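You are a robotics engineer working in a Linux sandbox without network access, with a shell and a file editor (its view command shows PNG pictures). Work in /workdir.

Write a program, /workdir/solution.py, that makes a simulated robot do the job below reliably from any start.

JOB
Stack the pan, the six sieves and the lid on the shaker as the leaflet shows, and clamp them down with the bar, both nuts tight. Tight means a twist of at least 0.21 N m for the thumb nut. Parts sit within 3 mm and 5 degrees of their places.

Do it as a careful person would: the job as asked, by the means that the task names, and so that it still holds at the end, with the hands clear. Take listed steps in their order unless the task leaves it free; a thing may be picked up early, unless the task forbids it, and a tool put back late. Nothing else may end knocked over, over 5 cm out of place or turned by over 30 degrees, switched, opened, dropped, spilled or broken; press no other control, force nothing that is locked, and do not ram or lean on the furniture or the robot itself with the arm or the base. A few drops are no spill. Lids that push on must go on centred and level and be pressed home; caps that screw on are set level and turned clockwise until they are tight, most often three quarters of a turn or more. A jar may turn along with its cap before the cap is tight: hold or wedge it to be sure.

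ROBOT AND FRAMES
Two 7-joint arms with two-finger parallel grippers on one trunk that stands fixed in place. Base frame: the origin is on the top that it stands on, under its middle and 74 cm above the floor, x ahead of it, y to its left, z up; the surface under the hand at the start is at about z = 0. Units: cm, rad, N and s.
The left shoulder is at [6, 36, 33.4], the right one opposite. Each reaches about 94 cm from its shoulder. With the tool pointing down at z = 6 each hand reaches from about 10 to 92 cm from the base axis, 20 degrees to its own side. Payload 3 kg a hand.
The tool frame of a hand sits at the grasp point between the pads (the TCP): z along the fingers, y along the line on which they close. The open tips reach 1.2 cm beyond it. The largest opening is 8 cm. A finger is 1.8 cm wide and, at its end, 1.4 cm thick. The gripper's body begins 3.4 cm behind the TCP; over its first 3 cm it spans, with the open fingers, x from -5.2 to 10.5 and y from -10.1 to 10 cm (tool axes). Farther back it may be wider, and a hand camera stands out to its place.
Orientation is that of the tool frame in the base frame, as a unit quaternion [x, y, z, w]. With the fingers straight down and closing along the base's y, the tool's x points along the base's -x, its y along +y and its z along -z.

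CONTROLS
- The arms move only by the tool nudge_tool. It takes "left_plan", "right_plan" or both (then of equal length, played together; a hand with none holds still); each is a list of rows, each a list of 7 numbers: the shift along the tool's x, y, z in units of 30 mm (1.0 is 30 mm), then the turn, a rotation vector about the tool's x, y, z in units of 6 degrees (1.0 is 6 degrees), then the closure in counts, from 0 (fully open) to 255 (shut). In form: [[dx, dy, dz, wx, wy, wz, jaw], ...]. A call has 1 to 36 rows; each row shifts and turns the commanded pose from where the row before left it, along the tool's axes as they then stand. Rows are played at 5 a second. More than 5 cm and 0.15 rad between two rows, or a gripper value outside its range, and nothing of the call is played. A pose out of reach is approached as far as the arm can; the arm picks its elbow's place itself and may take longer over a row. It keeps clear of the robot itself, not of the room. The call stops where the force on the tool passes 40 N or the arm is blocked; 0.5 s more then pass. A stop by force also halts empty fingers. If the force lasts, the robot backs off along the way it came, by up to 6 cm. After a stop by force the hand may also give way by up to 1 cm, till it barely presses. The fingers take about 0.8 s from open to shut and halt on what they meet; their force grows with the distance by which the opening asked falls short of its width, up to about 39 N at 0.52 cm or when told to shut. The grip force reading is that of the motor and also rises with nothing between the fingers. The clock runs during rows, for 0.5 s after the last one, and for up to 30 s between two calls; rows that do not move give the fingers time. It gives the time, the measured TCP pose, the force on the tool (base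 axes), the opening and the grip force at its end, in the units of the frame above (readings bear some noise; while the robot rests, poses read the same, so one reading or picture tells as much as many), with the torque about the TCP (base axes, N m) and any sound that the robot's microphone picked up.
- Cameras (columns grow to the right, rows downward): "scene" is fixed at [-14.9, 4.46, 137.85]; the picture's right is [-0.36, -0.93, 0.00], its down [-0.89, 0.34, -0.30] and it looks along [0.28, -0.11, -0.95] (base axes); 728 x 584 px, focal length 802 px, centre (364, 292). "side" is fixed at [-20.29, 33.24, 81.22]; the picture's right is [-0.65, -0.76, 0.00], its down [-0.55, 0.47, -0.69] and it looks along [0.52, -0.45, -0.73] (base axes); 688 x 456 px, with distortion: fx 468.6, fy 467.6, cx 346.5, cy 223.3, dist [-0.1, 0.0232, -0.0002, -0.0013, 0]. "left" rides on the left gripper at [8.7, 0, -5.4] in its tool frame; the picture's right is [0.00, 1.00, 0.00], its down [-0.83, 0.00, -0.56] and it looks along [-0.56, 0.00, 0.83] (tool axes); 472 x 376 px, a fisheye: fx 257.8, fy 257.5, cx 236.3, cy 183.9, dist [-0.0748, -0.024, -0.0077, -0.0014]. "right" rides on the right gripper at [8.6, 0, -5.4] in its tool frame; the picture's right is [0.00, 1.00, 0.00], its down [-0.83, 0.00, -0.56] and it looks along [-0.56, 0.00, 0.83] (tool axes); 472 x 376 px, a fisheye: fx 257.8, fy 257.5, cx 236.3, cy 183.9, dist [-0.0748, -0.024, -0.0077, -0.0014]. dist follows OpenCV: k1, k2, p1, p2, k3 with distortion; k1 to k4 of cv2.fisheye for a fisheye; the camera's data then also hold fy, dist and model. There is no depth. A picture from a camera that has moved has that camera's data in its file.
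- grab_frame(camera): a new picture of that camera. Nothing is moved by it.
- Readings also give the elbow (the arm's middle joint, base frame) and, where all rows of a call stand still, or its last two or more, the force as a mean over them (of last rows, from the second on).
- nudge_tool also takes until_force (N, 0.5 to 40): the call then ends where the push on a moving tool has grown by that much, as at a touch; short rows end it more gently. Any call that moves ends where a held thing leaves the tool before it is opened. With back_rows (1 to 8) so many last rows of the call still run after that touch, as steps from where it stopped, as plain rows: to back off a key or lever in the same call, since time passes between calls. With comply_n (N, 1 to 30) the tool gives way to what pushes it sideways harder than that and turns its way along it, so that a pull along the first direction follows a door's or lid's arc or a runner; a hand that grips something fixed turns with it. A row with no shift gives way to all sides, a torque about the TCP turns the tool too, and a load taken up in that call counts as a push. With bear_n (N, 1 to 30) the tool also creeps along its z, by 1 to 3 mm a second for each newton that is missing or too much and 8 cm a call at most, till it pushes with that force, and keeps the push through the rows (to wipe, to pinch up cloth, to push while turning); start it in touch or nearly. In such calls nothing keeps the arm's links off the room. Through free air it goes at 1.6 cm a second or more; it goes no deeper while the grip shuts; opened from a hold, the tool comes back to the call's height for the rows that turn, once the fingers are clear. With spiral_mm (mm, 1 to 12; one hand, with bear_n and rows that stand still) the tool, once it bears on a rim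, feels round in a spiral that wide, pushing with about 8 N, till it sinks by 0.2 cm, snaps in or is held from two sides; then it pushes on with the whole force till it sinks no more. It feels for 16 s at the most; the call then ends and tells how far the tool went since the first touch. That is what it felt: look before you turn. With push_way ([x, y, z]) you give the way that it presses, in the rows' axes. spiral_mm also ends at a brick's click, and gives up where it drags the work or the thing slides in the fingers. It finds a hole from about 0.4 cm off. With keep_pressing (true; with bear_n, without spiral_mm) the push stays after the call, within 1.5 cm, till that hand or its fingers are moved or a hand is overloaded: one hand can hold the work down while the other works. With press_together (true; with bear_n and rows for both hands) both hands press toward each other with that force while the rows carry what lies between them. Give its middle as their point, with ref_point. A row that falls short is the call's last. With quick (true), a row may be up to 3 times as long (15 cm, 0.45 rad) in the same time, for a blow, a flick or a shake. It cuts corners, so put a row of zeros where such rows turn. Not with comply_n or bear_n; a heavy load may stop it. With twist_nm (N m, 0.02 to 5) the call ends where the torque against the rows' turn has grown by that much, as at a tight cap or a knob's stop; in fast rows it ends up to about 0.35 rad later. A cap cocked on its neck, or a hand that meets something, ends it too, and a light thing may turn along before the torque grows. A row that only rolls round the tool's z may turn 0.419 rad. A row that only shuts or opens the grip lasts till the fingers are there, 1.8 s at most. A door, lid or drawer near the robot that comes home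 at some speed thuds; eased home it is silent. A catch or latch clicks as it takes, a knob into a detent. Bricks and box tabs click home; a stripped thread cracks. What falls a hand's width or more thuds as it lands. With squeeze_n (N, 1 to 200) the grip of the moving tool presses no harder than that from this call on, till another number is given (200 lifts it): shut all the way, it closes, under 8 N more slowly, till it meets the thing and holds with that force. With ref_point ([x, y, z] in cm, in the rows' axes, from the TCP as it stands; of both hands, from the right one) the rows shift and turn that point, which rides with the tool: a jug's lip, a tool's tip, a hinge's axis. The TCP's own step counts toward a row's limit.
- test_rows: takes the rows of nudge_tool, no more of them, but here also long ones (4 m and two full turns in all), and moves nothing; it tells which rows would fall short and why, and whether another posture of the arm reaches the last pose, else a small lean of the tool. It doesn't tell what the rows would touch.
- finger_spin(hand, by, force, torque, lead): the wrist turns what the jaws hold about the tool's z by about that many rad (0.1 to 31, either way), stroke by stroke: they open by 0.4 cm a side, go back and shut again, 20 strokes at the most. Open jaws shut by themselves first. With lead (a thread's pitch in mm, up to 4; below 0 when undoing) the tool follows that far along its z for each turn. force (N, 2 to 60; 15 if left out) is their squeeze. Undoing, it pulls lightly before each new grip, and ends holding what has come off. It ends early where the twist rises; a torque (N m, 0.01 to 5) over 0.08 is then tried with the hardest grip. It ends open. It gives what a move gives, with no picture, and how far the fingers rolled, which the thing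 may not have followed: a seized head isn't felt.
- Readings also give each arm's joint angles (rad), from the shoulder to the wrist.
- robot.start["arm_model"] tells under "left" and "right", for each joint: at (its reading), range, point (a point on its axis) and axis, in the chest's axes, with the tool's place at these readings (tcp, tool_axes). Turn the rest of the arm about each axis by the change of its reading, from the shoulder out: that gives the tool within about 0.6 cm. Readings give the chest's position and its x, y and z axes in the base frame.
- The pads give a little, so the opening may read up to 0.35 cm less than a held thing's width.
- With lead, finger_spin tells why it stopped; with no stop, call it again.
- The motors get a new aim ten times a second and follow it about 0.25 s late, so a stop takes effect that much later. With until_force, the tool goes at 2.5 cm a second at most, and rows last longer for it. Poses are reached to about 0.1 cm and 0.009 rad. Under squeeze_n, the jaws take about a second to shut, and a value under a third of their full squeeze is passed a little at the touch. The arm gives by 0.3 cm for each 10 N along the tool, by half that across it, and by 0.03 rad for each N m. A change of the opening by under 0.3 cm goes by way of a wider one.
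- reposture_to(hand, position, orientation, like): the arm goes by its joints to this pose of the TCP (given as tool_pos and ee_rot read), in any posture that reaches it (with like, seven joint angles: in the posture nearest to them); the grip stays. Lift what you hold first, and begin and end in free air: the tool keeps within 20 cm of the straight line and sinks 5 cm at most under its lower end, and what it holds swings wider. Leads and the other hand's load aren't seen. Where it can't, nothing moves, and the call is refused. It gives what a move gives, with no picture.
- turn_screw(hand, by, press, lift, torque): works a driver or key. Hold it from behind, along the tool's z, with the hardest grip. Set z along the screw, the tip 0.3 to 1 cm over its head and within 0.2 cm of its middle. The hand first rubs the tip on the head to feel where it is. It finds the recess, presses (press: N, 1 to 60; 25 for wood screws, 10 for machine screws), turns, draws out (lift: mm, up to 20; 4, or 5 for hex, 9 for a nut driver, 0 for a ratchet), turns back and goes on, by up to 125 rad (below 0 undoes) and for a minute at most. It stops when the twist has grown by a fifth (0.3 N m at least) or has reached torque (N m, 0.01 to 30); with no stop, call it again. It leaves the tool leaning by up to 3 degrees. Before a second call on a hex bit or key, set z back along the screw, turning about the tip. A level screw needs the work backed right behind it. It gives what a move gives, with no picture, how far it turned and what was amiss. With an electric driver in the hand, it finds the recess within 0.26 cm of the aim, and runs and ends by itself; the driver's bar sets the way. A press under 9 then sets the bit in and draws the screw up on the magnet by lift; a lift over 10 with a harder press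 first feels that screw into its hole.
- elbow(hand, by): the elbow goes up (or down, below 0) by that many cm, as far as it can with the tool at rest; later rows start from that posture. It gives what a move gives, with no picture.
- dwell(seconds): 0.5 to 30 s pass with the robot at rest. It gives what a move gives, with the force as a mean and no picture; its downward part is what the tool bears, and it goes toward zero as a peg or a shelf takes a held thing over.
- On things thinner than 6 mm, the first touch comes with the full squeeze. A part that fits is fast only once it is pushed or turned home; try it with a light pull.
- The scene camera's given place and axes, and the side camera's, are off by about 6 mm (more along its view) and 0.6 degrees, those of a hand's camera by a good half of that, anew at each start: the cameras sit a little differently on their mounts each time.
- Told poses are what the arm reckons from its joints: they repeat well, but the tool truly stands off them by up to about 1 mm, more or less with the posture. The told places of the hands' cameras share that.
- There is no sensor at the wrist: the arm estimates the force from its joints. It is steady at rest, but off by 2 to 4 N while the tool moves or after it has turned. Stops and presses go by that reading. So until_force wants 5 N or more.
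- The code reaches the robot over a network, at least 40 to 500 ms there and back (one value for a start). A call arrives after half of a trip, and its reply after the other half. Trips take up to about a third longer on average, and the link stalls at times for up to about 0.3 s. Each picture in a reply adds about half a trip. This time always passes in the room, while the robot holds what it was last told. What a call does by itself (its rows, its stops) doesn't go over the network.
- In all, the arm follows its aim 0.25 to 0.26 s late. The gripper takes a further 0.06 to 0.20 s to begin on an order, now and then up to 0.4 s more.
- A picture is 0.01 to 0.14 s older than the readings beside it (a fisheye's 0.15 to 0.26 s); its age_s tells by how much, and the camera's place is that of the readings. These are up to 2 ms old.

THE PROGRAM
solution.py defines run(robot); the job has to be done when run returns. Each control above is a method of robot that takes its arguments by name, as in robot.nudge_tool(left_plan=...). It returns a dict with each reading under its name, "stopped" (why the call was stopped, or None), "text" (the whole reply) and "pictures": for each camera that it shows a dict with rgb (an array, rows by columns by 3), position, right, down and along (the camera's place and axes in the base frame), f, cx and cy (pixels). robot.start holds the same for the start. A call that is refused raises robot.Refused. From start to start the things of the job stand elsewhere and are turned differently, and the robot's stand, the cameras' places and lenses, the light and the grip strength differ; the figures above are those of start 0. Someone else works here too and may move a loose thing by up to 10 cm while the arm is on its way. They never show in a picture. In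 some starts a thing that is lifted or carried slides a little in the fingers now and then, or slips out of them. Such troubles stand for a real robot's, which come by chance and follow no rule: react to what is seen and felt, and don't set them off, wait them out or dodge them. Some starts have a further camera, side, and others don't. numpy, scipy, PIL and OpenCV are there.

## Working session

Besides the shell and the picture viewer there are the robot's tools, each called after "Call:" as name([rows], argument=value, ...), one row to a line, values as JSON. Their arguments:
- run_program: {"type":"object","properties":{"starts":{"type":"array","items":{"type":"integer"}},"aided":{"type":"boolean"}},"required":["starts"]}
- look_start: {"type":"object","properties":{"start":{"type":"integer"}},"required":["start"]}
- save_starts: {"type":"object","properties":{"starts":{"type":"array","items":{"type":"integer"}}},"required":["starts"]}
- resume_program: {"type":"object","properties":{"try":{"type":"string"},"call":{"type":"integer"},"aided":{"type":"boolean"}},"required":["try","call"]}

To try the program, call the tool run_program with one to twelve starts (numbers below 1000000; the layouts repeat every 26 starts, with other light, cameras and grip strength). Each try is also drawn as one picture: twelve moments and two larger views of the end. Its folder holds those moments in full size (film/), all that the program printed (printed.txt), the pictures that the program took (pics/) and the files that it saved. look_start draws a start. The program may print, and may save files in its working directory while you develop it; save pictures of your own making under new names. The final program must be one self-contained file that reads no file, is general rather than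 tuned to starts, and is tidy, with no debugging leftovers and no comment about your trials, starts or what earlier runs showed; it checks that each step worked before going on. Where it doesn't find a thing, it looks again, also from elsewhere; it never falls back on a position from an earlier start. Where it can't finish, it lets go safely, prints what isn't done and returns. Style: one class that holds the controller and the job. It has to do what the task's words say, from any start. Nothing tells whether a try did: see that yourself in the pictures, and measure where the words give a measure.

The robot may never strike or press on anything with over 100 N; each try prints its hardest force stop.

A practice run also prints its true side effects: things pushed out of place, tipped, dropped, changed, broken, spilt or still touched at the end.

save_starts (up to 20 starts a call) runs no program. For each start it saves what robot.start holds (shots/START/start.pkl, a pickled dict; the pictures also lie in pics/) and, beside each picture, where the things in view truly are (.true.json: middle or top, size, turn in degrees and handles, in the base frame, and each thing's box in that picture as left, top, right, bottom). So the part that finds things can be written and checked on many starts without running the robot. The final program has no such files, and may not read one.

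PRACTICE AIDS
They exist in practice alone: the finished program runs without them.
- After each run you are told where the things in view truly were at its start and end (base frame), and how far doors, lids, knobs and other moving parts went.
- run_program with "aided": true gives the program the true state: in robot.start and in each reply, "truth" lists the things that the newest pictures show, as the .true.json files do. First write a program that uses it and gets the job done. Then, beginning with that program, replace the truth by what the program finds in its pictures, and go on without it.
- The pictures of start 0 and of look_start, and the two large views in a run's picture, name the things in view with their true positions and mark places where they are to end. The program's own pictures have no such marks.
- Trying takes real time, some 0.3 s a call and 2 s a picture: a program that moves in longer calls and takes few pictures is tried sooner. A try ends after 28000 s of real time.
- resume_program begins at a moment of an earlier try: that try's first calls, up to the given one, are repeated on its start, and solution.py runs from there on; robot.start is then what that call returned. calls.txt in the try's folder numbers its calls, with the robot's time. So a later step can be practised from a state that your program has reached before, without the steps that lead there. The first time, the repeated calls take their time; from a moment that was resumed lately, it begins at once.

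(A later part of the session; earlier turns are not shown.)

```bash
cd /workdir; ls; wc -l src/*.py; ls dev runs; cat src/a_arm.py src/b_things.py
```

```text
dev
mont.py
pics
runs
shots
solution.py
src
start0
truth.py
v
  184 src/a_arm.py
  117 src/b_things.py
  103 src/c_see.py
  168 src/d_fit.py
  120 src/e_spot.py
  211 src/m_ctl.py
   97 src/n_plan.py
  147 src/o_look.py
  244 src/p_job.py
 1391 total
dev:
aid.py
ba.py
calib.pkl
cams4.pkl
e.py
e2.py
e3.py
e4.py
fit.py
geo.py
kin.py
lib.py
logs.py
rig.py
t1.py
t10.py
t2.py
t3.py
t4.py
t5.py
t6.py
t7.py
t8.py
t9.py
u1.py
u2.py
u3.py
u4.py
u5.py
u6.py
v1.py
v2.py
v3.py
v4.py
w1.py
w2.py
w3.py
w4.py
w5.py
w6.py
x1.py
x2.py
x3.py
y0.py
y1.py
y2.py
y3.py
y4.py
y5.py
z1.py
z2.py
z3.py
z4.py
z5.py

runs:
003_start20
004_start20
005_start4
006_start4
008_start4
009_start4
010_start4
011_start4
012_start4
013_start4
014_start4
015_start4
016_start4
017_start4
018_start0
018_start15
018_start22
018_start5
019_start0
020_start0
"""Stack the pan, the six sieves and the lid on the shaker and clamp them down.

Lengths are in cm, angles in rad, places in the base frame unless a name says otherwise.
"""
from itertools import chain, islice, product

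import cv2
import numpy as np
from scipy.optimize import least_squares
from scipy.sparse.csgraph import dijkstra
from scipy.spatial.transform import Rotation

# ---------------------------------------------------------------- the arms

HANDS = ("left", "right")
OTHER = {"left": "right", "right": "left"}
UP = np.array([0.0, 0.0, 1.0])
SHOULDER = {"left": np.array([6.0, 36.0, 33.4]), "right": np.array([6.0, -36.0, 33.4])}
MIRROR = {"left": np.array([-1.0, 1, -1, 1, -1, 1, -1]), "right": np.ones(7)}
UPPER_ARM = np.array([8.25, 0.0, 31.6])
FOREARM = np.array([-8.25, 0.0, 38.4])
WRIST_TO_TCP = np.array([-8.8, 0.0, 20.7])
JOINT_LOW = np.array([-2.862, -1.728, -2.862, 0.62, -2.862, -0.576, -3.648])
JOINT_HIGH = np.array([2.862, 1.728, 2.862, 3.037, 2.862, 3.124, 2.077])
JOINT_SPARE = np.array([0.27, 0.27, 0.27, 0.1, 0.27, 0.2, 0.27])

# Balls (x, y, z, radius) that cover each link, in that link's frame, and the gap that each link keeps.
LINK_BALLS = [np.array(balls, float) for balls in (
    [(0, 0, -14, 5.7), (0, -3, -7, 5.9), (0, -7, 0, 6.2)],
    [(0, 7, 0, 6.2), (0, 0, 0, 5.7), (0, 3, 7, 5.9), (0, 0, 14, 5.7), (0, 0, 20, 5.6)],
    [(2, 1.5, 25, 5.8), (5, 4, 29, 5.8), (8.25, 5.5, 31.6, 6)],
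    [(0, -5.5, 0, 6), (0, 0, 0, 5.6), (-4, -3.5, 4, 5.8), (-8.25, 0, 10, 5.6)],
    [(0, 0, -24, 5.6), (0, 1, -20, 5.4), (0, 5, -16, 4), (0, 7.5, -11, 3.6), (0, 8, -6, 4.2), (0, 8, 0, 5.4)],
    [(0, 0, 0, 5.2), (0, 4, 0, 5.2), (-4.4, 0, 0, 5.2), (-8.8, 0, -4, 4.6), (-8.8, 0, 0, 4.6), (-8.8, 0, 4, 4.5)])]
LINK_GAP = (0.0, 2.0, 3.5, 3.5, 2.0, 0.7, 0.6)
HAND_BALLS = np.array([(0, y, -5.2, 1.9) for y in np.linspace(-8.6, 8.6, 9)]
                      + [(0, y, -9.4, 3.0) for y in np.linspace(-7.6, 7.6, 5)]
                      + [(0, 0, -14, 4.5), (0, 6.8, -13, 2.8), (0, -6.8, -13, 2.8), (9, 0, -6.4, 1.9), (5.5, 0, -8.3, 1.6)]
                      + [(-3.7, y, z, 1.6) for y in (-0.5, 0.5) for z in (-6, -8)])
FOOT_BALLS = np.array([(x, y, z, r) for y in (36, -36) for x, z, r in ((6, 1, 10.8), (6, 6.5, 10.8), (6, 12, 10.9), (-3, 2, 11.5))])
PARKED = np.array([0, -0.8, 0, 1.6, 0, 2.34, 0])
FINGER_GAP, SELF_GAP, ROUTE_GAP = 0.25, 1.0, 1.5


def rot_z(angle):
    c, s = np.cos(angle), np.sin(angle)
    o = np.zeros_like(c)
    return np.stack([c, -s, o, s, c, o, o, o, o + 1], -1).reshape(np.shape(angle) + (3, 3))


def rot_y(angle):
    c, s = np.cos(angle), np.sin(angle)
    o = np.zeros_like(c)
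    return np.stack([c, o, s, o, o + 1, o, -s, o, c], -1).reshape(np.shape(angle) + (3, 3))


def rot_vec(vector):
    return Rotation.from_rotvec(vector).as_matrix()


def turn_between(axes, goal):
    """The rotation vector, in base axes, that takes axes to goal."""
    return Rotation.from_matrix(goal @ np.swapaxes(axes, -1, -2)).as_rotvec()


def tool_axes(yaw, lean=0.0):
    """Fingers down and the camera looking along yaw; with lean the fingers point that way too."""
    return rot_z(yaw) @ rot_y(np.pi - lean)


def link_frames(hand, q):
    """Origin and axes of each link for joint angles q (..., 7); the last frame is the tool's."""
    q = np.asarray(q, float) * MIRROR[hand]
    origin, axes, frames = SHOULDER[hand] + 0 * q[..., :3], np.eye(3), []
    offsets = {3: UPPER_ARM, 4: FOREARM, 6: WRIST_TO_TCP}
    for j in range(7):
        if j in offsets:
            origin = origin + axes @ offsets[j]
        axes = axes @ (rot_y if j % 2 else rot_z)(q[..., j])
        frames.append((origin, axes))
    return frames


def tool_pose(hand, q):
    return link_frames(hand, q)[-1]


def within_limits(q, at_rest=False):
    """Whether the joints keep off their ends; a posture that the arm is sent to must keep farther off."""
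    spare = JOINT_SPARE if at_rest else JOINT_SPARE / 2
    return ((q > JOINT_LOW + spare) & (q < JOINT_HIGH - spare)).all(-1)


def postures(hand, point, axes):
    """Joint angles that put the tool at this pose, sampled over the last joint's range."""
    q7 = np.linspace(JOINT_LOW[6], JOINT_HIGH[6], 160) * MIRROR[hand][6]
    wrist_axes = axes @ rot_z(-q7)
    back = SHOULDER[hand] - point + wrist_axes @ WRIST_TO_TCP
    upper, fore = np.linalg.norm(UPPER_ARM), np.linalg.norm(FOREARM)
    bend = ((back ** 2).sum(1) - upper ** 2 - fore ** 2) / (2 * upper * fore)
    q4 = (np.arccos(np.clip(bend, -1, 1)) + np.arctan2(UPPER_ARM[0], UPPER_ARM[2])
          - np.arctan2(FOREARM[0], FOREARM[2]))
    back4 = -FOREARM - rot_y(-q4) @ UPPER_ARM
    back6 = np.einsum("nji,nj->ni", wrist_axes, back)
    swing = back4[:, 2] / np.hypot(back6[:, 0], back6[:, 2])
    found = []
    for wrist_side in (1, -1):
        q6 = wrist_side * np.arccos(np.clip(swing, -1, 1)) - np.arctan2(back6[:, 0], back6[:, 2])
        q6 = (q6 + 1.87) % (2 * np.pi) - 1.87
        back5 = np.einsum("nij,nj->ni", rot_y(q6), back6)
        q5 = np.arctan2(back4[:, 1], back4[:, 0]) - np.arctan2(back5[:, 1], back5[:, 0])
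        q5 = (q5 + np.pi) % (2 * np.pi) - np.pi
        m = wrist_axes @ rot_y(-q6) @ rot_z(-q5) @ rot_y(-q4)
        for s in (1, -1):
            q = np.stack([np.arctan2(s * m[:, 1, 2], s * m[:, 0, 2]), s * np.arccos(np.clip(m[:, 2, 2], -1, 1)),
                          np.arctan2(s * m[:, 2, 1], -s * m[:, 2, 0]), q4, q5, q6, q7], 1) * MIRROR[hand]
            found.append(q[(abs(bend) < 1) & (abs(swing) < 1) & within_limits(q)])
    return np.concatenate(found)


def strain(q):
    """How awkward a posture is: twisted, stretched or near the end of a joint's range."""
    room = np.minimum(q - JOINT_LOW, JOINT_HIGH - q) - JOINT_SPARE
    return (q ** 2) @ [0.1, 0.05, 0.5, 0, 0.4, 0, 0.02] + (12 * np.maximum(0.25 - room, 0) ** 2).sum(-1)


def follow(hand, q, shift, turn=(0, 0, 0), steps=8):
    """The postures (steps + 1, n, 7) that arms at q (n, 7) pass when their tool moves in a straight line."""
    path = [np.array(q, float)]
    start, start_axes = tool_pose(hand, path[0])
    for k in range(1, steps + 1):
        q = path[-1]
        goal, goal_axes = start + np.multiply(shift, k / steps), rot_vec(np.multiply(turn, k / steps)) @ start_axes
        for _ in range(2):
            frames = link_frames(hand, q)
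            tcp, axes = frames[-1]
            spin = np.stack([a[..., 1 if j % 2 else 2] * MIRROR[hand][j] for j, (_, a) in enumerate(frames)], 1)
            lever = tcp[:, None] - np.stack([o for o, _ in frames], 1)
            jacobian = np.concatenate([np.cross(spin, lever) / 100, spin], 2)
            error = np.concatenate([(goal - tcp) / 100, turn_between(axes, goal_axes)], 1)
            gram = np.swapaxes(jacobian, 1, 2) @ jacobian + 1e-6 * np.eye(6)
            q = q + (jacobian @ np.linalg.solve(gram, error[..., None]))[..., 0]
        path.append(q)


def hand_balls(opening):
    fingers = [(0, s * (opening / 2 + out), z, r) for s in (1, -1) for out, z, r in ((0.7, 0.3, 0.9), (1.4, -2.2, 1.2))]
    return np.r_[HAND_BALLS, fingers]


def arm_balls(hand, q, tool_balls):
    """Centres (..., n, 3), radii and link numbers of the balls that cover an arm and what rides on its tool."""
    links = [balls * [1, MIRROR[hand][0], 1, 1] for balls in LINK_BALLS] + [tool_balls]
    centres = [o[..., None, :] + b[:, :3] @ np.swapaxes(a, -1, -2) for (o, a), b in zip(link_frames(hand, q), links)]
    return (np.concatenate(centres, -2), np.concatenate([b[:, 3] for b in links]),
            np.concatenate([np.full(len(b), j) for j, b in enumerate(links)]))


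def solid(centre, half=(0, 0, 0), rounding=0.0, axes=np.eye(3)):
    """An obstacle: a box with rounded edges, which may shrink to a rod or a ball."""
    return np.r_[centre, half, rounding, np.ravel(axes)]


def distance(points, solids):
    """From each point (..., 3) to the nearest of the solids."""
    nearest = np.full(points.shape[:-1], np.inf)
    for s in solids:
        out = np.maximum(abs((points - s[:3]) @ s[7:].reshape(3, 3)) - s[3:6], 0)
        nearest = np.minimum(nearest, np.sqrt(np.einsum("...i,...i", out, out)) - s[6])
    return nearest


def ball_gaps(centres, radii, others, other_radii):
    """The narrowest gap between the balls (..., n, 3) and the other balls (..., m, 3)."""
    square = ((centres ** 2).sum(-1)[..., None] + (others ** 2).sum(-1)[..., None, :]
              - 2 * centres @ np.swapaxes(others, -1, -2))
    return ((np.sqrt(np.maximum(square, 0)) - other_radii).min(-1) - radii).min(-1)


def back_along(way, point, axes, length=np.inf):
    """The pose that lies so far back along a way from the pose at its end."""
    share = min(1.0, length / np.linalg.norm(way["back"]))
    return point + share * way["back"], rot_vec(share * way["turn"]) @ axes

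# ---------------------------------------------------------------- the things

DISC_RADIUS = 2.95
RING_INNER, RING_OUTER, RING_TOP = 2.78, 3.44, 5.9
PLATE_HALF, PLATE_TOP = (4.7, 7.7), 5.55
BOX_HALF, BOX_TOP = (7.0, 8.5), 4.5
STUD_SPAN, STUD_TOP = 6.2, 24.0
BAR_HALF = np.array([7.7, 1.6, 0.6])
LEAFLET_LEAN = 0.63
HOVER = 31.0

# For each shape: its radius and height, its width where it is gripped, the height of the grip and the opening for it.
SHAPES = {
    "pan": dict(radius=2.95, height=2.7, width=5.9, grip=2.9, opening=7.7),
    "sieve": dict(radius=2.95, height=2.5, width=5.85, grip=2.1, opening=7.7),
    "lid": dict(radius=2.95, height=3.2, width=1.8, grip=2.8, opening=4.5),
    "nut": dict(radius=1.5, height=1.8, width=3.0, grip=1.6, opening=4.8),
    "bar": dict(radius=7.9, height=1.2, width=3.2, grip=1.45, opening=4.4),
    "rest": dict(radius=5.2, height=1.4),
    "tin": dict(radius=3.9, height=9.0),
}
LEANING_GRIP = {"pan": 2.3, "lid": 3.1}
SIEVES = ("purple", "blue", "green", "yellow", "orange", "red")
SEAT = dict(zip(("pan",) + SIEVES + ("lid", "bar", "nut"), (5.5, 7.7, 9.7, 11.7, 13.7, 15.7, 17.7, 19.6, 20.95, 22.9)))

# Leans (degrees), shifts along the thing and rolls (degrees) of grips: those that can seat it, and those that can lift it.
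ANY_LEAN = (0, -7, 7, -15, 11, 15, -22, 22, -30, 30, -37, -45, -55)
GRIPS = {
    "disc": (((0, -45), (0,), (0,)), (ANY_LEAN, (0,), (0,))),
    "nut": (((0,), (0,), (0,)), (ANY_LEAN, (0,), (0,))),
    "bar": (((0, -15, 15), (0, 2, -2), (0,)), ((0, -15, 15, -30, 30, -45), np.linspace(-6.4, 6.4, 9), (0, -9, 9))),
}
GRIP_LINES = ((28, 0, 0), (16, 0, 0), (14, 10, 0), (14, -10, 0), (8, 0, 0), (9, 9, 0.4), (9, -9, -0.4))
AWKWARD = 7.5

# What is put on the shaker, in order: its name and its offset along the line of the rods.
STEPS = [(name, 0.0) for name in ("pan", *SIEVES, "lid", "bar")] + [("nut", STUD_SPAN), ("nut", -STUD_SPAN)]
# How far over its seat a part is clear of all that it could land on, and the level shifts that feel for the seat.
CLEAR = {"bar": 3.7, "nut": 1.8}
FEELERS = [(0, 0, 0)] + [radius * rot_z(angle)[:, 0] for radius, angles in ((0.2, (0, 180, 90, 270)), (0.38, range(45, 360, 90)))
                         for angle in np.radians(angles)]
SQUEEZE = 30
NUT_TORQUE, NUT_PITCH, NUT_HOME = 0.3, 1.25, 22.1


def shape_of(name):
    return "sieve" if name in SIEVES else name


def held_as(shape, lean=0.0, shift=0.0):
    """A load: where a thing is in the tool's frame when the tool grips it leaning and shifted along its x."""
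    axes = tool_axes(0.0, lean).T
    height = LEANING_GRIP.get(shape, SHAPES[shape]["grip"]) if lean else SHAPES[shape]["grip"]
    return dict(shape=shape, at=-axes @ [shift, 0, height], axes=axes, lean=lean, shift=shift)


def tool_for(load, at, axes):
    """The tool's pose that has the load at this pose."""
    tool = axes @ load["axes"].T
    return at - tool @ load["at"], tool


def grip_pose(thing, grip):
    """The tool's pose for gripping a thing; a grip that is rolled sideways stands a little higher."""
    at = thing["at"] + 2.2 * abs(grip["roll"]) * UP
    return tool_for(grip["load"], at, thing["axes"] @ rot_z(grip["spin"]) @ rot_vec([grip["roll"], 0, 0]))


def thing_solids(thing):
    """A thing's place is that of the middle of its underside."""
    shape, at, axes = SHAPES[thing["shape"]], thing["at"], thing["axes"]
    middle = at + axes[:, 2] * shape["height"] / 2
    if thing["shape"] == "bar":
        return [solid(middle, BAR_HALF, 0.0, axes)]
    if thing["shape"] == "rest":
        blocks = [solid(middle + x * axes[:, 0], (0.6, 2.5, 0.7), 0.0, axes) for x in (4, -4)]
        return blocks + [solid(at, (4, 1, 0.5), 0.0, axes)]
    if thing["shape"] == "tin":
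        return [solid(at, (0, 0, shape["height"] - 2), shape["radius"])]
    return [solid(middle - 0.3 * UP, rounding=shape["radius"])]


def load_balls(load):
    """Balls that cover a held thing, whose place is given in the tool's frame."""
    shape = SHAPES[load["shape"]]
    middle = load["at"] + load["axes"][:, 2] * shape["height"] / 2
    if load["shape"] == "bar":
        return np.array([np.r_[middle + x * load["axes"][:, 0], 1.8] for x in np.linspace(-6.3, 6.3, 6)])
    return np.array([np.r_[middle, shape["radius"]]])


def shaker_solids(shaker):
    axes = rot_z(shaker[2])
    rods = [solid(np.r_[shaker[:2], 14] + s * STUD_SPAN * axes[:, 1], (0, 0, STUD_TOP - 14.4), 0.5) for s in (1, -1)]
    return rods + [solid(np.r_[shaker[:2], 0], (*BOX_HALF, BOX_TOP), 0.0, axes),
                   solid(np.r_[shaker[:2], 0], (*PLATE_HALF, PLATE_TOP), 0.0, axes),
                   solid(np.r_[shaker[:2], 0], (1.0, 10.0, 0.8), 0.0, axes)]


def room_solids(shaker):
    """The walls behind and to the left of the bench that the shaker is bolted to, and the next workplace on it."""
    x, y = shaker[:2]
    return [solid((x + 139, 0, 0), (100, 300, 300)), solid((0, y + 158, 0), (300, 100, 300)),
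            solid((x + 35, y - 103, 0), (50, 50, 10)), solid((x + 68, y - 125, 0), (50, 50, 28))]


def pole_solids():
    """The robot's camera pole with its foot and clamp."""
    return [solid((0, 0, 1), rounding=5.8), solid((0, 0, 5), rounding=4.0), solid((-2, 0, 9.3), (8.7, 2.4, 0.5), 0.5),
            solid((-9.5, 0, 60), (0, 0, 50), 2.5, rot_y(-0.149))]


def leaflet_solid(foot, yaw):
    """The leaflet, which leans back from the middle of its foot."""
    axes = rot_z(yaw) @ rot_y(LEAFLET_LEAN)
    return solid(np.r_[foot, 0] + axes @ [10, 0, 16.4], (10, 21, 16.4), 1.0, axes)
```

```bash
cd /workdir; cat src/c_see.py src/d_fit.py src/e_spot.py
```

```text
# ---------------------------------------------------------------- the cameras

CELL = 0.25
FAINT = 0.04
MOUNT_DOUBT = np.array([0.25, 0.25, 0.4, 0.005, 0.005, 0.005])
ARM_DOUBT = np.array([0.04, 0.04, 0.04, 0.0015, 0.0015, 0.0015])
MAP = np.moveaxis(np.mgrid[-8:72:CELL, -70:106:CELL], 0, 2)


def as_view(picture):
    """A picture as the camera data, colours and edges that the functions below work on."""
    rgb = picture["rgb"].astype(np.float32)
    height, width = rgb.shape[:2]
    red, green, blue = np.moveaxis(rgb, 2, 0)
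    view = dict(origin=np.array(picture["position"], float), model=picture.get("model"), dist=picture.get("dist"),
                axes=np.stack([picture["right"], picture["down"], picture["along"]], 1),
                focal=np.array([picture["f"], picture.get("fy", picture["f"])]),
                centre=np.array([picture["cx"], picture["cy"]]), usable=np.zeros((height, width), np.float32), rgb=rgb,
                plain=np.dstack([(red + green + blue) / 3, 1.5 * (blue - red), 1.5 * (green - (red + blue) / 2)]))
    view["edges"] = edge_tensor(view["plain"])
    view["usable"][2:-2, 2:-2] = 1
    if view["model"] == "fisheye":
        v, u = np.mgrid[:height, :width]
        view["usable"] *= (np.hypot(u - width / 2, v - height / 2) < 0.48 * width) & (v < 0.9 * height)
    return view


def edge_tensor(plain):
    """The products of a picture's slopes along its columns and rows, against the brightness round about."""
    plain = cv2.GaussianBlur(plain, (0, 0), 0.6)
    level = cv2.GaussianBlur(plain[..., 0], (0, 0), 4)[..., None] + 12
    du, dv = np.gradient(plain, axis=1) / level, np.gradient(plain, axis=0) / level
    return np.dstack([(du * du).sum(2), (du * dv).sum(2), (dv * dv).sum(2)])


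def remounted(view, mount):
    """The view with its camera shifted and turned on its mount (six numbers, in the camera's axes)."""
    return dict(view, origin=view["origin"] + view["axes"] @ mount[:3], axes=view["axes"] @ rot_vec(mount[3:]))


def project(view, points):
    """Pixels of points (..., 3); those behind the camera or far aside fall outside the picture."""
    local = (points - view["origin"]) @ view["axes"]
    k, aside = view["dist"], np.hypot(local[..., 0], local[..., 1]) + 1e-9
    angle = np.arctan2(aside, local[..., 2])
    if view["model"] == "fisheye":
        a2 = angle * angle
        flat = local[..., :2] * (angle * (1 + a2 * (k[0] + a2 * (k[1] + a2 * (k[2] + a2 * k[3])))) / aside)[..., None]
    else:
        flat = local[..., :2] / np.maximum(local[..., 2:], 1e-3)
        if k is not None:
            r2 = np.minimum((flat ** 2).sum(-1, keepdims=True), 4)
            flat = (flat * (1 + r2 * (k[0] + r2 * (k[1] + r2 * k[4])) + 2 * (flat @ [k[3], k[2]])[..., None])
                    + r2 * [k[3], k[2]])
    return np.where(angle[..., None] < 1.2, view["centre"] + view["focal"] * flat, -100)


def sample(image, pixels, method=cv2.INTER_LINEAR):
    grid = pixels.astype(np.float32).reshape(len(pixels), -1, 2)
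    return cv2.remap(image, grid, None, method).reshape(pixels.shape[:-1] + image.shape[2:])


def in_picture(view, points):
    return sample(view["usable"], project(view, points)) > 0.99


def sight_room(view, point, solids):
    """How much of the bench round a point shows past the solids, as a radius; below zero the point is hidden."""
    share = np.linspace(1, 3 / np.linalg.norm(point - view["origin"]), 80)
    return (distance(view["origin"] + share[:, None] * (point - view["origin"]), solids) / share).min()


def at_height(xy, z):
    return np.concatenate([xy, np.broadcast_to(z, np.shape(xy)[:-1])[..., None]], -1)


def kernel_grid(reach):
    steps = np.arange(-round(reach / CELL), round(reach / CELL) + 1) * CELL
    return np.meshgrid(steps, steps, indexing="ij")


def mean_over(image, shape):
    """For each cell of a map, the mean of the map over a shape centred there."""
    return cv2.filter2D(image, -1, (shape / shape.sum()).astype(np.float32), borderType=cv2.BORDER_CONSTANT)


def find_ring(view):
    """How well the best dark ring on a colourless plate shows, and its middle."""
    pixels = project(view, at_height(MAP, RING_TOP))
    grey, usable = np.log(sample(view["rgb"], pixels) + 8).mean(2), sample(view["usable"], pixels)
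    x, y = kernel_grid(5)
    radius, sector = np.hypot(x, y), np.floor((np.arctan2(y, x) / np.pi + 1) * 4) % 8
    contrast = []
    for k in range(8):
        inside, ring, outside = (mean_over(grey, (sector == k) & (radius > low) & (radius < high))
                                 for low, high in ((1.4, 2.4), (2.8, 3.4), (3.8, 4.6)))
        contrast.append(np.minimum(inside, outside) - ring)
    score = np.sort(contrast, 0)[1:4].mean(0) * (mean_over(usable, radius < 5) > 0.99)
    best = np.unravel_index(score.argmax(), score.shape)
    return float(score[best]), MAP[best].copy()



# ---------------------------------------------------------------- fitting outlines

# The edges that outline a shape: the radius or the half sides, the height, the part that shows and a shift along x.
NEAR, FAR, ALL = 1, -1, 0
EDGES = {
    "shaker": [(3.44, 5.46, NEAR, 0), (3.44, 5.91, FAR, 0), (2.79, 5.89, NEAR, 0), (2.79, 5.48, FAR, 0),
               ((4.53, 7.54), 5.18, NEAR, 0), ((4.53, 7.54), 5.52, FAR, 0), ((6.95, 8.45), 4.07, FAR, 0)],
    "pan": [(2.8, 2.61, NEAR, 0), (2.82, 0.48, NEAR, 0), (2.94, 2.68, FAR, 0), (2.75, 0.71, FAR, 0)],
    "sieve": [(2.79, 2.43, NEAR, 0), (2.94, 2.13, NEAR, 0), (2.91, 0.75, NEAR, 0), (2.96, 2.44, FAR, 0), (2.75, 0.7, FAR, 0)],
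    "lid": [(2.88, 1.02, NEAR, 0), (1.55, 0.94, NEAR, 0), (0.94, 3.02, NEAR, 0),
            (2.91, 0.96, FAR, 0), (1.55, 1.41, FAR, 0), (0.7, 3.18, FAR, 0)],
    "nut": [(1.43, 1.82, NEAR, 0), (1.46, 0.55, NEAR, 0), (1.43, 1.78, FAR, 0), (0.42, 1.79, ALL, 0)],
    "bar": [((7.69, 1.59), 0.0, NEAR, 0), ((7.69, 1.59), 1.14, FAR, 0), (1.0, 1.17, ALL, 0),
            (0.48, 1.16, ALL, STUD_SPAN), (0.48, 1.16, ALL, -STUD_SPAN)],
}
LEVEL = np.eye(6)[[0, 1, 5]]


def outline(shape, eye):
    """Points on the edges of a shape that show from the eye, and the edges' directions, in the shape's frame."""
    points, tangents = [], []
    for size, height, part, shift in EDGES[shape]:
        if np.ndim(size):
            xs, ys = (np.linspace(0.4 - half, half - 0.4, int(4 * half) + 2) for half in size)
            rows = np.array([(x, s * size[1], 0, s) for s in (1, -1) for x in xs]
                            + [(s * size[0], y, s, 0) for s in (1, -1) for y in ys])
            xy, outward = rows[:, :2], rows[:, 2:]
        else:
            outward = rot_z(np.linspace(0, 2 * np.pi, 8 + int(16 * size), endpoint=False))[:, :2, 0]
            xy = size * outward + [shift, 0]
        shows = part * ((eye[:2] - xy) * outward).sum(1) >= 0
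        points.append(at_height(xy[shows], height))
        tangents.append(np.cross(at_height(outward[shows], 0.0), UP))
    return np.concatenate(points), np.concatenate(tangents)


def edge_normals(view, points, tangents):
    pixels = project(view, points)
    along = project(view, points + 0.01 * tangents) - pixels
    return pixels, along[:, ::-1] * [1, -1] / (np.linalg.norm(along, axis=1, keepdims=True) + 1e-9)


def edge_strength(view, pixels, normals):
    """How strongly the picture changes across, and not along, an edge with these normals."""
    xx, xy, yy = np.moveaxis(sample(view["edges"], pixels, cv2.INTER_CUBIC), -1, 0)
    across = xx * normals[..., 0] ** 2 + 2 * xy * normals[..., 0] * normals[..., 1] + yy * normals[..., 1] ** 2
    return np.maximum(np.sqrt(abs(across)) - np.sqrt(abs(xx + yy - across)), 0) * (sample(view["usable"], pixels) > 0.99)


def match_edges(view, points, tangents, reach):
    """For each point the nearby pixel where an edge runs its way, that edge's normal and the match's weight."""
    pixels, normals = edge_normals(view, points, tangents)
    steps = np.arange(-reach, reach + 0.01, 0.125)
    strength = edge_strength(view, pixels[:, None] + steps[:, None] * normals[:, None], normals[:, None])
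    peaks = (strength[:, 1:-1] > strength[:, :-2]) & (strength[:, 1:-1] >= strength[:, 2:])
    strength = strength[:, 1:-1] * peaks
    best = (strength / (1 + (steps[1:-1] / reach) ** 2)).argmax(1)
    found = strength[np.arange(len(best)), best]
    return pixels + steps[1:-1][best, None] * normals, normals, found ** 2 / (found ** 2 + FAINT ** 2)


def moved(thing, twist):
    """A thing after a shift and a turn about its place, six numbers in base axes."""
    return dict(thing, at=thing["at"] + twist[:3], axes=rot_vec(twist[3:]) @ thing["axes"])


def seen_outline(view, thing):
    return outline(thing["shape"], (view["origin"] - thing["at"]) @ thing["axes"])


def search_pose(view, thing, twists, penalties=0.0):
    """The thing moved by the one of the twists (n, 6) that best lays its outline on edges."""
    points, tangents = (local @ thing["axes"].T for local in seen_outline(view, thing))
    _, normals = edge_normals(view, thing["at"] + points, tangents)
    tried = thing["at"] + twists[:, None, :3] + points @ np.swapaxes(rot_vec(twists[:, 3:]), 1, 2)
    strength = edge_strength(view, project(view, tried), normals)
    return moved(thing, twists[((strength / (strength + FAINT)).mean(1) - penalties).argmax()])


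def twist_grid(freedoms, *ranges):
    """Twists that step through the freedoms (rows of six), each over its range: a reach and a step."""
    steps = [np.arange(-round(reach / step), round(reach / step) + 1) * step for reach, step in ranges]
    return np.stack(np.meshgrid(*steps), -1).reshape(-1, len(ranges)) @ freedoms


def fit_pose(view, thing, freedoms, reaches=(2.5, 1.5, 1.5)):
    """Moves a thing till its outline lies on the edges; each freedom is a twist as large as the doubt about it.

    The thing that is returned also tells the share of its outline that found an edge, and its twist's covariance.
    """
    amounts, steps = np.zeros(len(freedoms)), 1e-3 * np.eye(len(freedoms))
    for reach in reaches:
        now = moved(thing, amounts @ freedoms)
        points, tangents = seen_outline(view, now)
        pixels, normals, weights = match_edges(view, now["at"] + points @ now["axes"].T, tangents @ now["axes"].T, reach)

        def misses(amounts):
            there = moved(thing, amounts @ freedoms)
            return ((project(view, there["at"] + points @ there["axes"].T) - pixels) * normals).sum(1)

        slopes = np.stack([misses(amounts + step) - misses(amounts - step) for step in steps], 1) / 2e-3
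        for _ in range(6):
            miss = misses(amounts)
            weighted = slopes.T * weights / (1 + (miss / 0.6) ** 2)
            spread = np.linalg.inv(weighted @ slopes + np.eye(len(amounts)))
            amounts = amounts - spread @ (weighted @ miss + amounts)
    return dict(moved(thing, amounts @ freedoms), doubt=freedoms.T @ spread @ freedoms,
                match=float((weights / (1 + (misses(amounts) / 0.8) ** 4)).mean()))


def fit_level(view, thing, reach, step=0.1):
    """Fits a thing that stands at a known height, within reach of where it is thought to be."""
    return fit_pose(view, search_pose(view, thing, twist_grid(LEVEL[:2], (reach, step), (reach, step))), 0.3 * LEVEL[:2])


def fit_bar(view, bar):
    """Fits the bar, which may lie on the bench, on its rest or aslant between the two."""
    fits, sight = [], view["origin"] - bar["at"]
    for height, pitch in [(0, 0), (1.4, 0)] + [(7.7 * abs(pitch), pitch) for pitch in (-0.16, -0.1, 0.1, 0.16)]:
        yaw = np.arctan2(bar["axes"][1, 0], bar["axes"][0, 0])
        guess = dict(bar, at=bar["at"] + sight * (height - bar["at"][2]) / sight[2], axes=rot_z(yaw) @ rot_y(pitch))
        guess = search_pose(view, guess, twist_grid(LEVEL, (0.75, 0.15), (0.75, 0.15), (0.075, 0.015)))
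        fits.append(fit_pose(view, guess, np.diag([0.3, 0.3, 0.15, 0.04, 0.04, 0.03])))
    return max(fits, key=lambda fit: fit["match"])


def fit_load(view, load, tcp, axes):
    """The load as it lies in the fingers now: it may have slid, most likely toward their tips, and tipped."""
    expected = dict(shape=load["shape"], at=tcp + axes @ load["at"], axes=axes @ load["axes"])
    shifts, tip = np.c_[axes.T, np.zeros((3, 3))], np.r_[np.cross(axes[:, 1], expected["at"] - tcp), axes[:, 1]]
    amounts = twist_grid(np.eye(3), (0.6, 0.1), (1.0, 0.1), (0.24, 0.03))
    slid = search_pose(view, expected, amounts @ [shifts[0], shifts[2], tip], abs(amounts) @ [0.15, 0.03, 0.15])
    kept, slid = (fit_pose(view, thing, np.r_[0.04 * shifts, [0.01 * tip]], (2, 1.5)) for thing in (expected, slid))
    if slid["match"] < max(kept["match"] + 0.1, 0.35):
        return dict(load, match=kept["match"])
    return dict(load, at=(slid["at"] - tcp) @ axes * [1, 0, 1], axes=axes.T @ slid["axes"], match=slid["match"])


def as_shaker(place):
    return dict(shape="shaker", at=np.r_[place[:2], 0.0], axes=rot_z(place[2]))


def calibrate(views, place, doubt):
    """From one hand's views of the empty shaker: the shaker's place (x, y, yaw) and how the camera sits on its mount.

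    Each view shows the shaker a little off; that twist is put down to the place, the mount and the arm's own error.
    """
    doubts = np.r_[doubt, doubt, doubt / 10, MOUNT_DOUBT]
    values = np.zeros(len(doubts))
    for reach in (1.6, 0.4, 0.0):
        shaker = as_shaker(place + values[:3])
        normal, push, matched = np.diag(doubts ** -2.0), -values / doubts ** 2, 0
        for view in views:
            view = remounted(view, values[3:])
            seen = search_pose(view, shaker, twist_grid(LEVEL[:2], (reach, 0.1), (reach, 0.1)))
            seen = fit_pose(view, seen, np.diag([0.5, 0.5, 0.5, 0.02, 0.02, 0.03]))
            if seen["match"] > 0.35:
                axes = view["axes"].T
                by_mount = np.block([[-axes, 0 * axes], [np.cross(shaker["at"] - view["origin"], axes), -axes]]).T
                slopes = np.c_[LEVEL.T, by_mount]
                weighted = slopes.T @ np.linalg.inv(seen["doubt"] + by_mount * ARM_DOUBT ** 2 @ by_mount.T)
                normal += weighted @ slopes
                push += weighted @ np.r_[seen["at"] - shaker["at"], turn_between(shaker["axes"], seen["axes"])]
                matched += 1
        values += np.linalg.solve(normal, push)
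    return place + values[:3], values[3:], matched


# ---------------------------------------------------------------- spotting things on the bench

# The hues of the sieves' bands: the direction, in degrees, of red against green and blue against green.
HUES = dict(zip(SIEVES, (54, 124, -127, -75, -35, -6)))
YAWS = np.radians(np.arange(0, 180, 6))


def chroma(colours):
    """Red and blue against green, on a log scale that calms down in the dark."""
    light = np.log(colours + 10)
    return light[..., ::2] - light[..., 1:2]


def tints(view, points):
    """The chroma of the picture at these points, with the bench, which is the bluest thing about, taken for grey."""
    spots = at_height(MAP[::6, ::6].reshape(-1, 2), 0.0)
    spots = spots[in_picture(view, spots)]
    spots = spots[np.argsort(np.linalg.norm(spots - points.reshape(-1, 3).mean(0), axis=1))[:700]]
    colours = sample(view["rgb"], project(view, spots))
    blueness = chroma(colours) @ [-1, 1]
    bench = np.median(colours[blueness >= np.median(blueness)], 0) + 1
    return chroma(sample(view["rgb"], project(view, points)) * bench.mean() / bench)


def band_votes(view, thing):
    """What the wall of a sieve or the pan says about its name; the taller it shows, the more it counts."""
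    eye = view["origin"] - thing["at"]
    wall = thing["at"] + 2.92 * rot_z(np.arctan2(eye[1], eye[0]) + np.linspace(-0.8, 0.8, 15))[:, :, 0]
    wall = wall + np.multiply.outer([[0.75], [1.15], [1.45], [1.75], [2.13]], UP)
    tall = np.linalg.norm(project(view, wall[0, 7]) - project(view, wall[-1, 7]))
    if tall < 3 or np.hypot(*eye[:2]) < 6 or not in_picture(view, wall).all():
        return {}
    red, blue = np.median(tints(view, wall[1:-1]), (0, 1))
    if np.hypot(red, blue) > 0.22:
        return {max(HUES, key=lambda name: np.cos(np.arctan2(blue, red) - np.radians(HUES[name]))): min(tall, 8)}
    return {"pan": min(tall, 8)} if np.hypot(red, blue) < 0.07 else {}


def edge_field(view, height):
    """For each cell of the map at that height, the doubled direction of the edge there, as long as the edge is clear."""
    pixels = project(view, at_height(MAP, height))
    blur = 0.3 * CELL * view["focal"][0] / max(view["origin"][2], 10)
    yy, xy, xx = np.moveaxis(edge_tensor(sample(cv2.GaussianBlur(view["plain"], (0, 0), blur), pixels)), 2, 0)
    weight = cv2.erode(sample(view["usable"], pixels), None) / (xx + yy + FAINT ** 2)
    return (xx - yy) * weight, 2 * xy * weight


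def contour_score(field, size, yaw=0.0):
    """For each cell, how much of a circle (size is its radius) or rectangle (its half sides) round it shows as edges."""
    x, y = kernel_grid(np.max(size) + 1)
    if np.ndim(size):
        along, across = np.moveaxis(abs(np.dstack([x, y]) @ rot_z(yaw)[:2, :2]) - size, 2, 0)
        weight, normal = np.exp(-(np.maximum(along, across) / 0.45) ** 2), yaw + np.pi / 2 * (across > along)
    else:
        weight, normal = np.exp(-((np.hypot(x, y) - size) / 0.25) ** 2), np.arctan2(y, x)
    return sum(cv2.filter2D(part, -1, weight * wave(2 * normal) / weight.sum()) for part, wave in zip(field, (np.cos, np.sin)))


def rest_scores(view):
    """For each yaw and cell, how much of the bar's rest, two blocks and a web, shows brown there."""
    points = at_height(MAP, 1.0)
    brown = (np.minimum(*np.moveaxis(tints(view, points) * [1, -1], 2, 0)) > 0.28) & in_picture(view, points)
    places = [abs(np.dstack(kernel_grid(5.5)) @ rot_z(yaw)[:2, :2]) for yaw in YAWS[::2]]
    shapes = [(place[..., 0] < 4.6) & (place[..., 1] < np.where(place[..., 0] > 3.4, 2.5, 1.0)) for place in places]
    return np.repeat([mean_over(brown.astype(np.float32), shape) for shape in shapes], 2, 0)


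def spot_things(view, shows):
    """The things that a picture shows on the bench; shows tells whether a point of the bench is in sight."""
    low = edge_field(view, 1.2)
    small = contour_score(low, 1.48)
    scores = [("lid", 0.6, [np.minimum(contour_score(low, 2.9), cv2.dilate(small, np.ones((5, 5))))]),
              ("sieve", 0.62, [contour_score(edge_field(view, 2.45), 2.85)]),
              ("tin", 0.75, [contour_score(edge_field(view, 9.0), 3.72)]),
              ("nut", 0.66, [small]),
              ("bar", 0.5, [contour_score(low, BAR_HALF[:2], yaw) for yaw in YAWS]),
              ("rest", 0.35, rest_scores(view))]
    found = []
    for shape, enough, by_yaw in scores:
        score = np.max(by_yaw, 0)
        peaks = np.argwhere((score == cv2.dilate(score, np.ones((15, 15)))) & (score > enough))
        for i, j in sorted(peaks, key=lambda cell: -score[tuple(cell)]):
            at = np.r_[MAP[i, j], 0]
            if shows(at + 1.5 * UP) and not any(distance(at + UP, thing_solids(other)) < 0.8 for other in found if other["shape"] != "bar"):
                found.append(dict(shape=shape, at=at, axes=rot_z(YAWS[np.argmax([turned[i, j] for turned in by_yaw])]), score=score[i, j]))
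                if shape in ("bar", "rest"):
                    break
    return found


def find_leaflet(view, shaker):
    """The middle of the leaflet's foot and its yaw, where paper best meets bench, and the contrast there."""
    up, across = np.array([np.sin(LEAFLET_LEAN), 0, np.cos(LEAFLET_LEAN)]), np.array([0, 1.0, 0])
    pairs = [(y * across + 1.2 * up, y * across - [1.2, 0, 0]) for y in np.linspace(-19, 19, 12)]
    pairs += [(s * up + side * 19.8 * across, s * up + side * 22.2 * across) for s in np.linspace(2, 16, 6) for side in (1, -1)]
    places = twist_grid(np.eye(3), (8, 0.5), (18, 0.5), (0.14, 0.035)) + [shaker[0] + 21, shaker[1], 0]
    points = at_height(places[:, :2], 0.0)[:, None] + np.reshape(pairs, (-1, 3)) @ np.swapaxes(rot_z(places[:, 2]), 1, 2)
    paper = np.clip(tints(view, points) @ [2.5, -2.5], 0, 1) * (sample(view["plain"], project(view, points))[..., 0] > 50)
    usable = in_picture(view, points)
    contrast = ((paper[:, ::2] - paper[:, 1::2]) * usable[:, ::2] * usable[:, 1::2]).mean(1)
    return places[contrast.argmax()], contrast.max()


def same_thing(known, found):
    apart = np.linalg.norm((known["at"] - found["at"])[:2])
    if {known["shape"], found["shape"]} & {"bar", "rest", "tin"}:
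        return known["shape"] == found["shape"] and apart < (3 if found["shape"] == "tin" else np.inf if found["shape"] == "rest" else 4)
    return apart < 2.5


def name_thing(thing):
    """A sieve or the pan gets its name once the votes on its wall are clear."""
    thing["name"] = thing["shape"]
    if thing["shape"] in ("sieve", "pan"):
        votes = thing["votes"]
        name = max(votes, key=votes.get, default=None)
        thing["name"] = name if name and 3 * votes[name] - 2 * sum(votes.values()) > 7 else None
        thing["shape"] = "pan" if thing["name"] == "pan" else "sieve"
```

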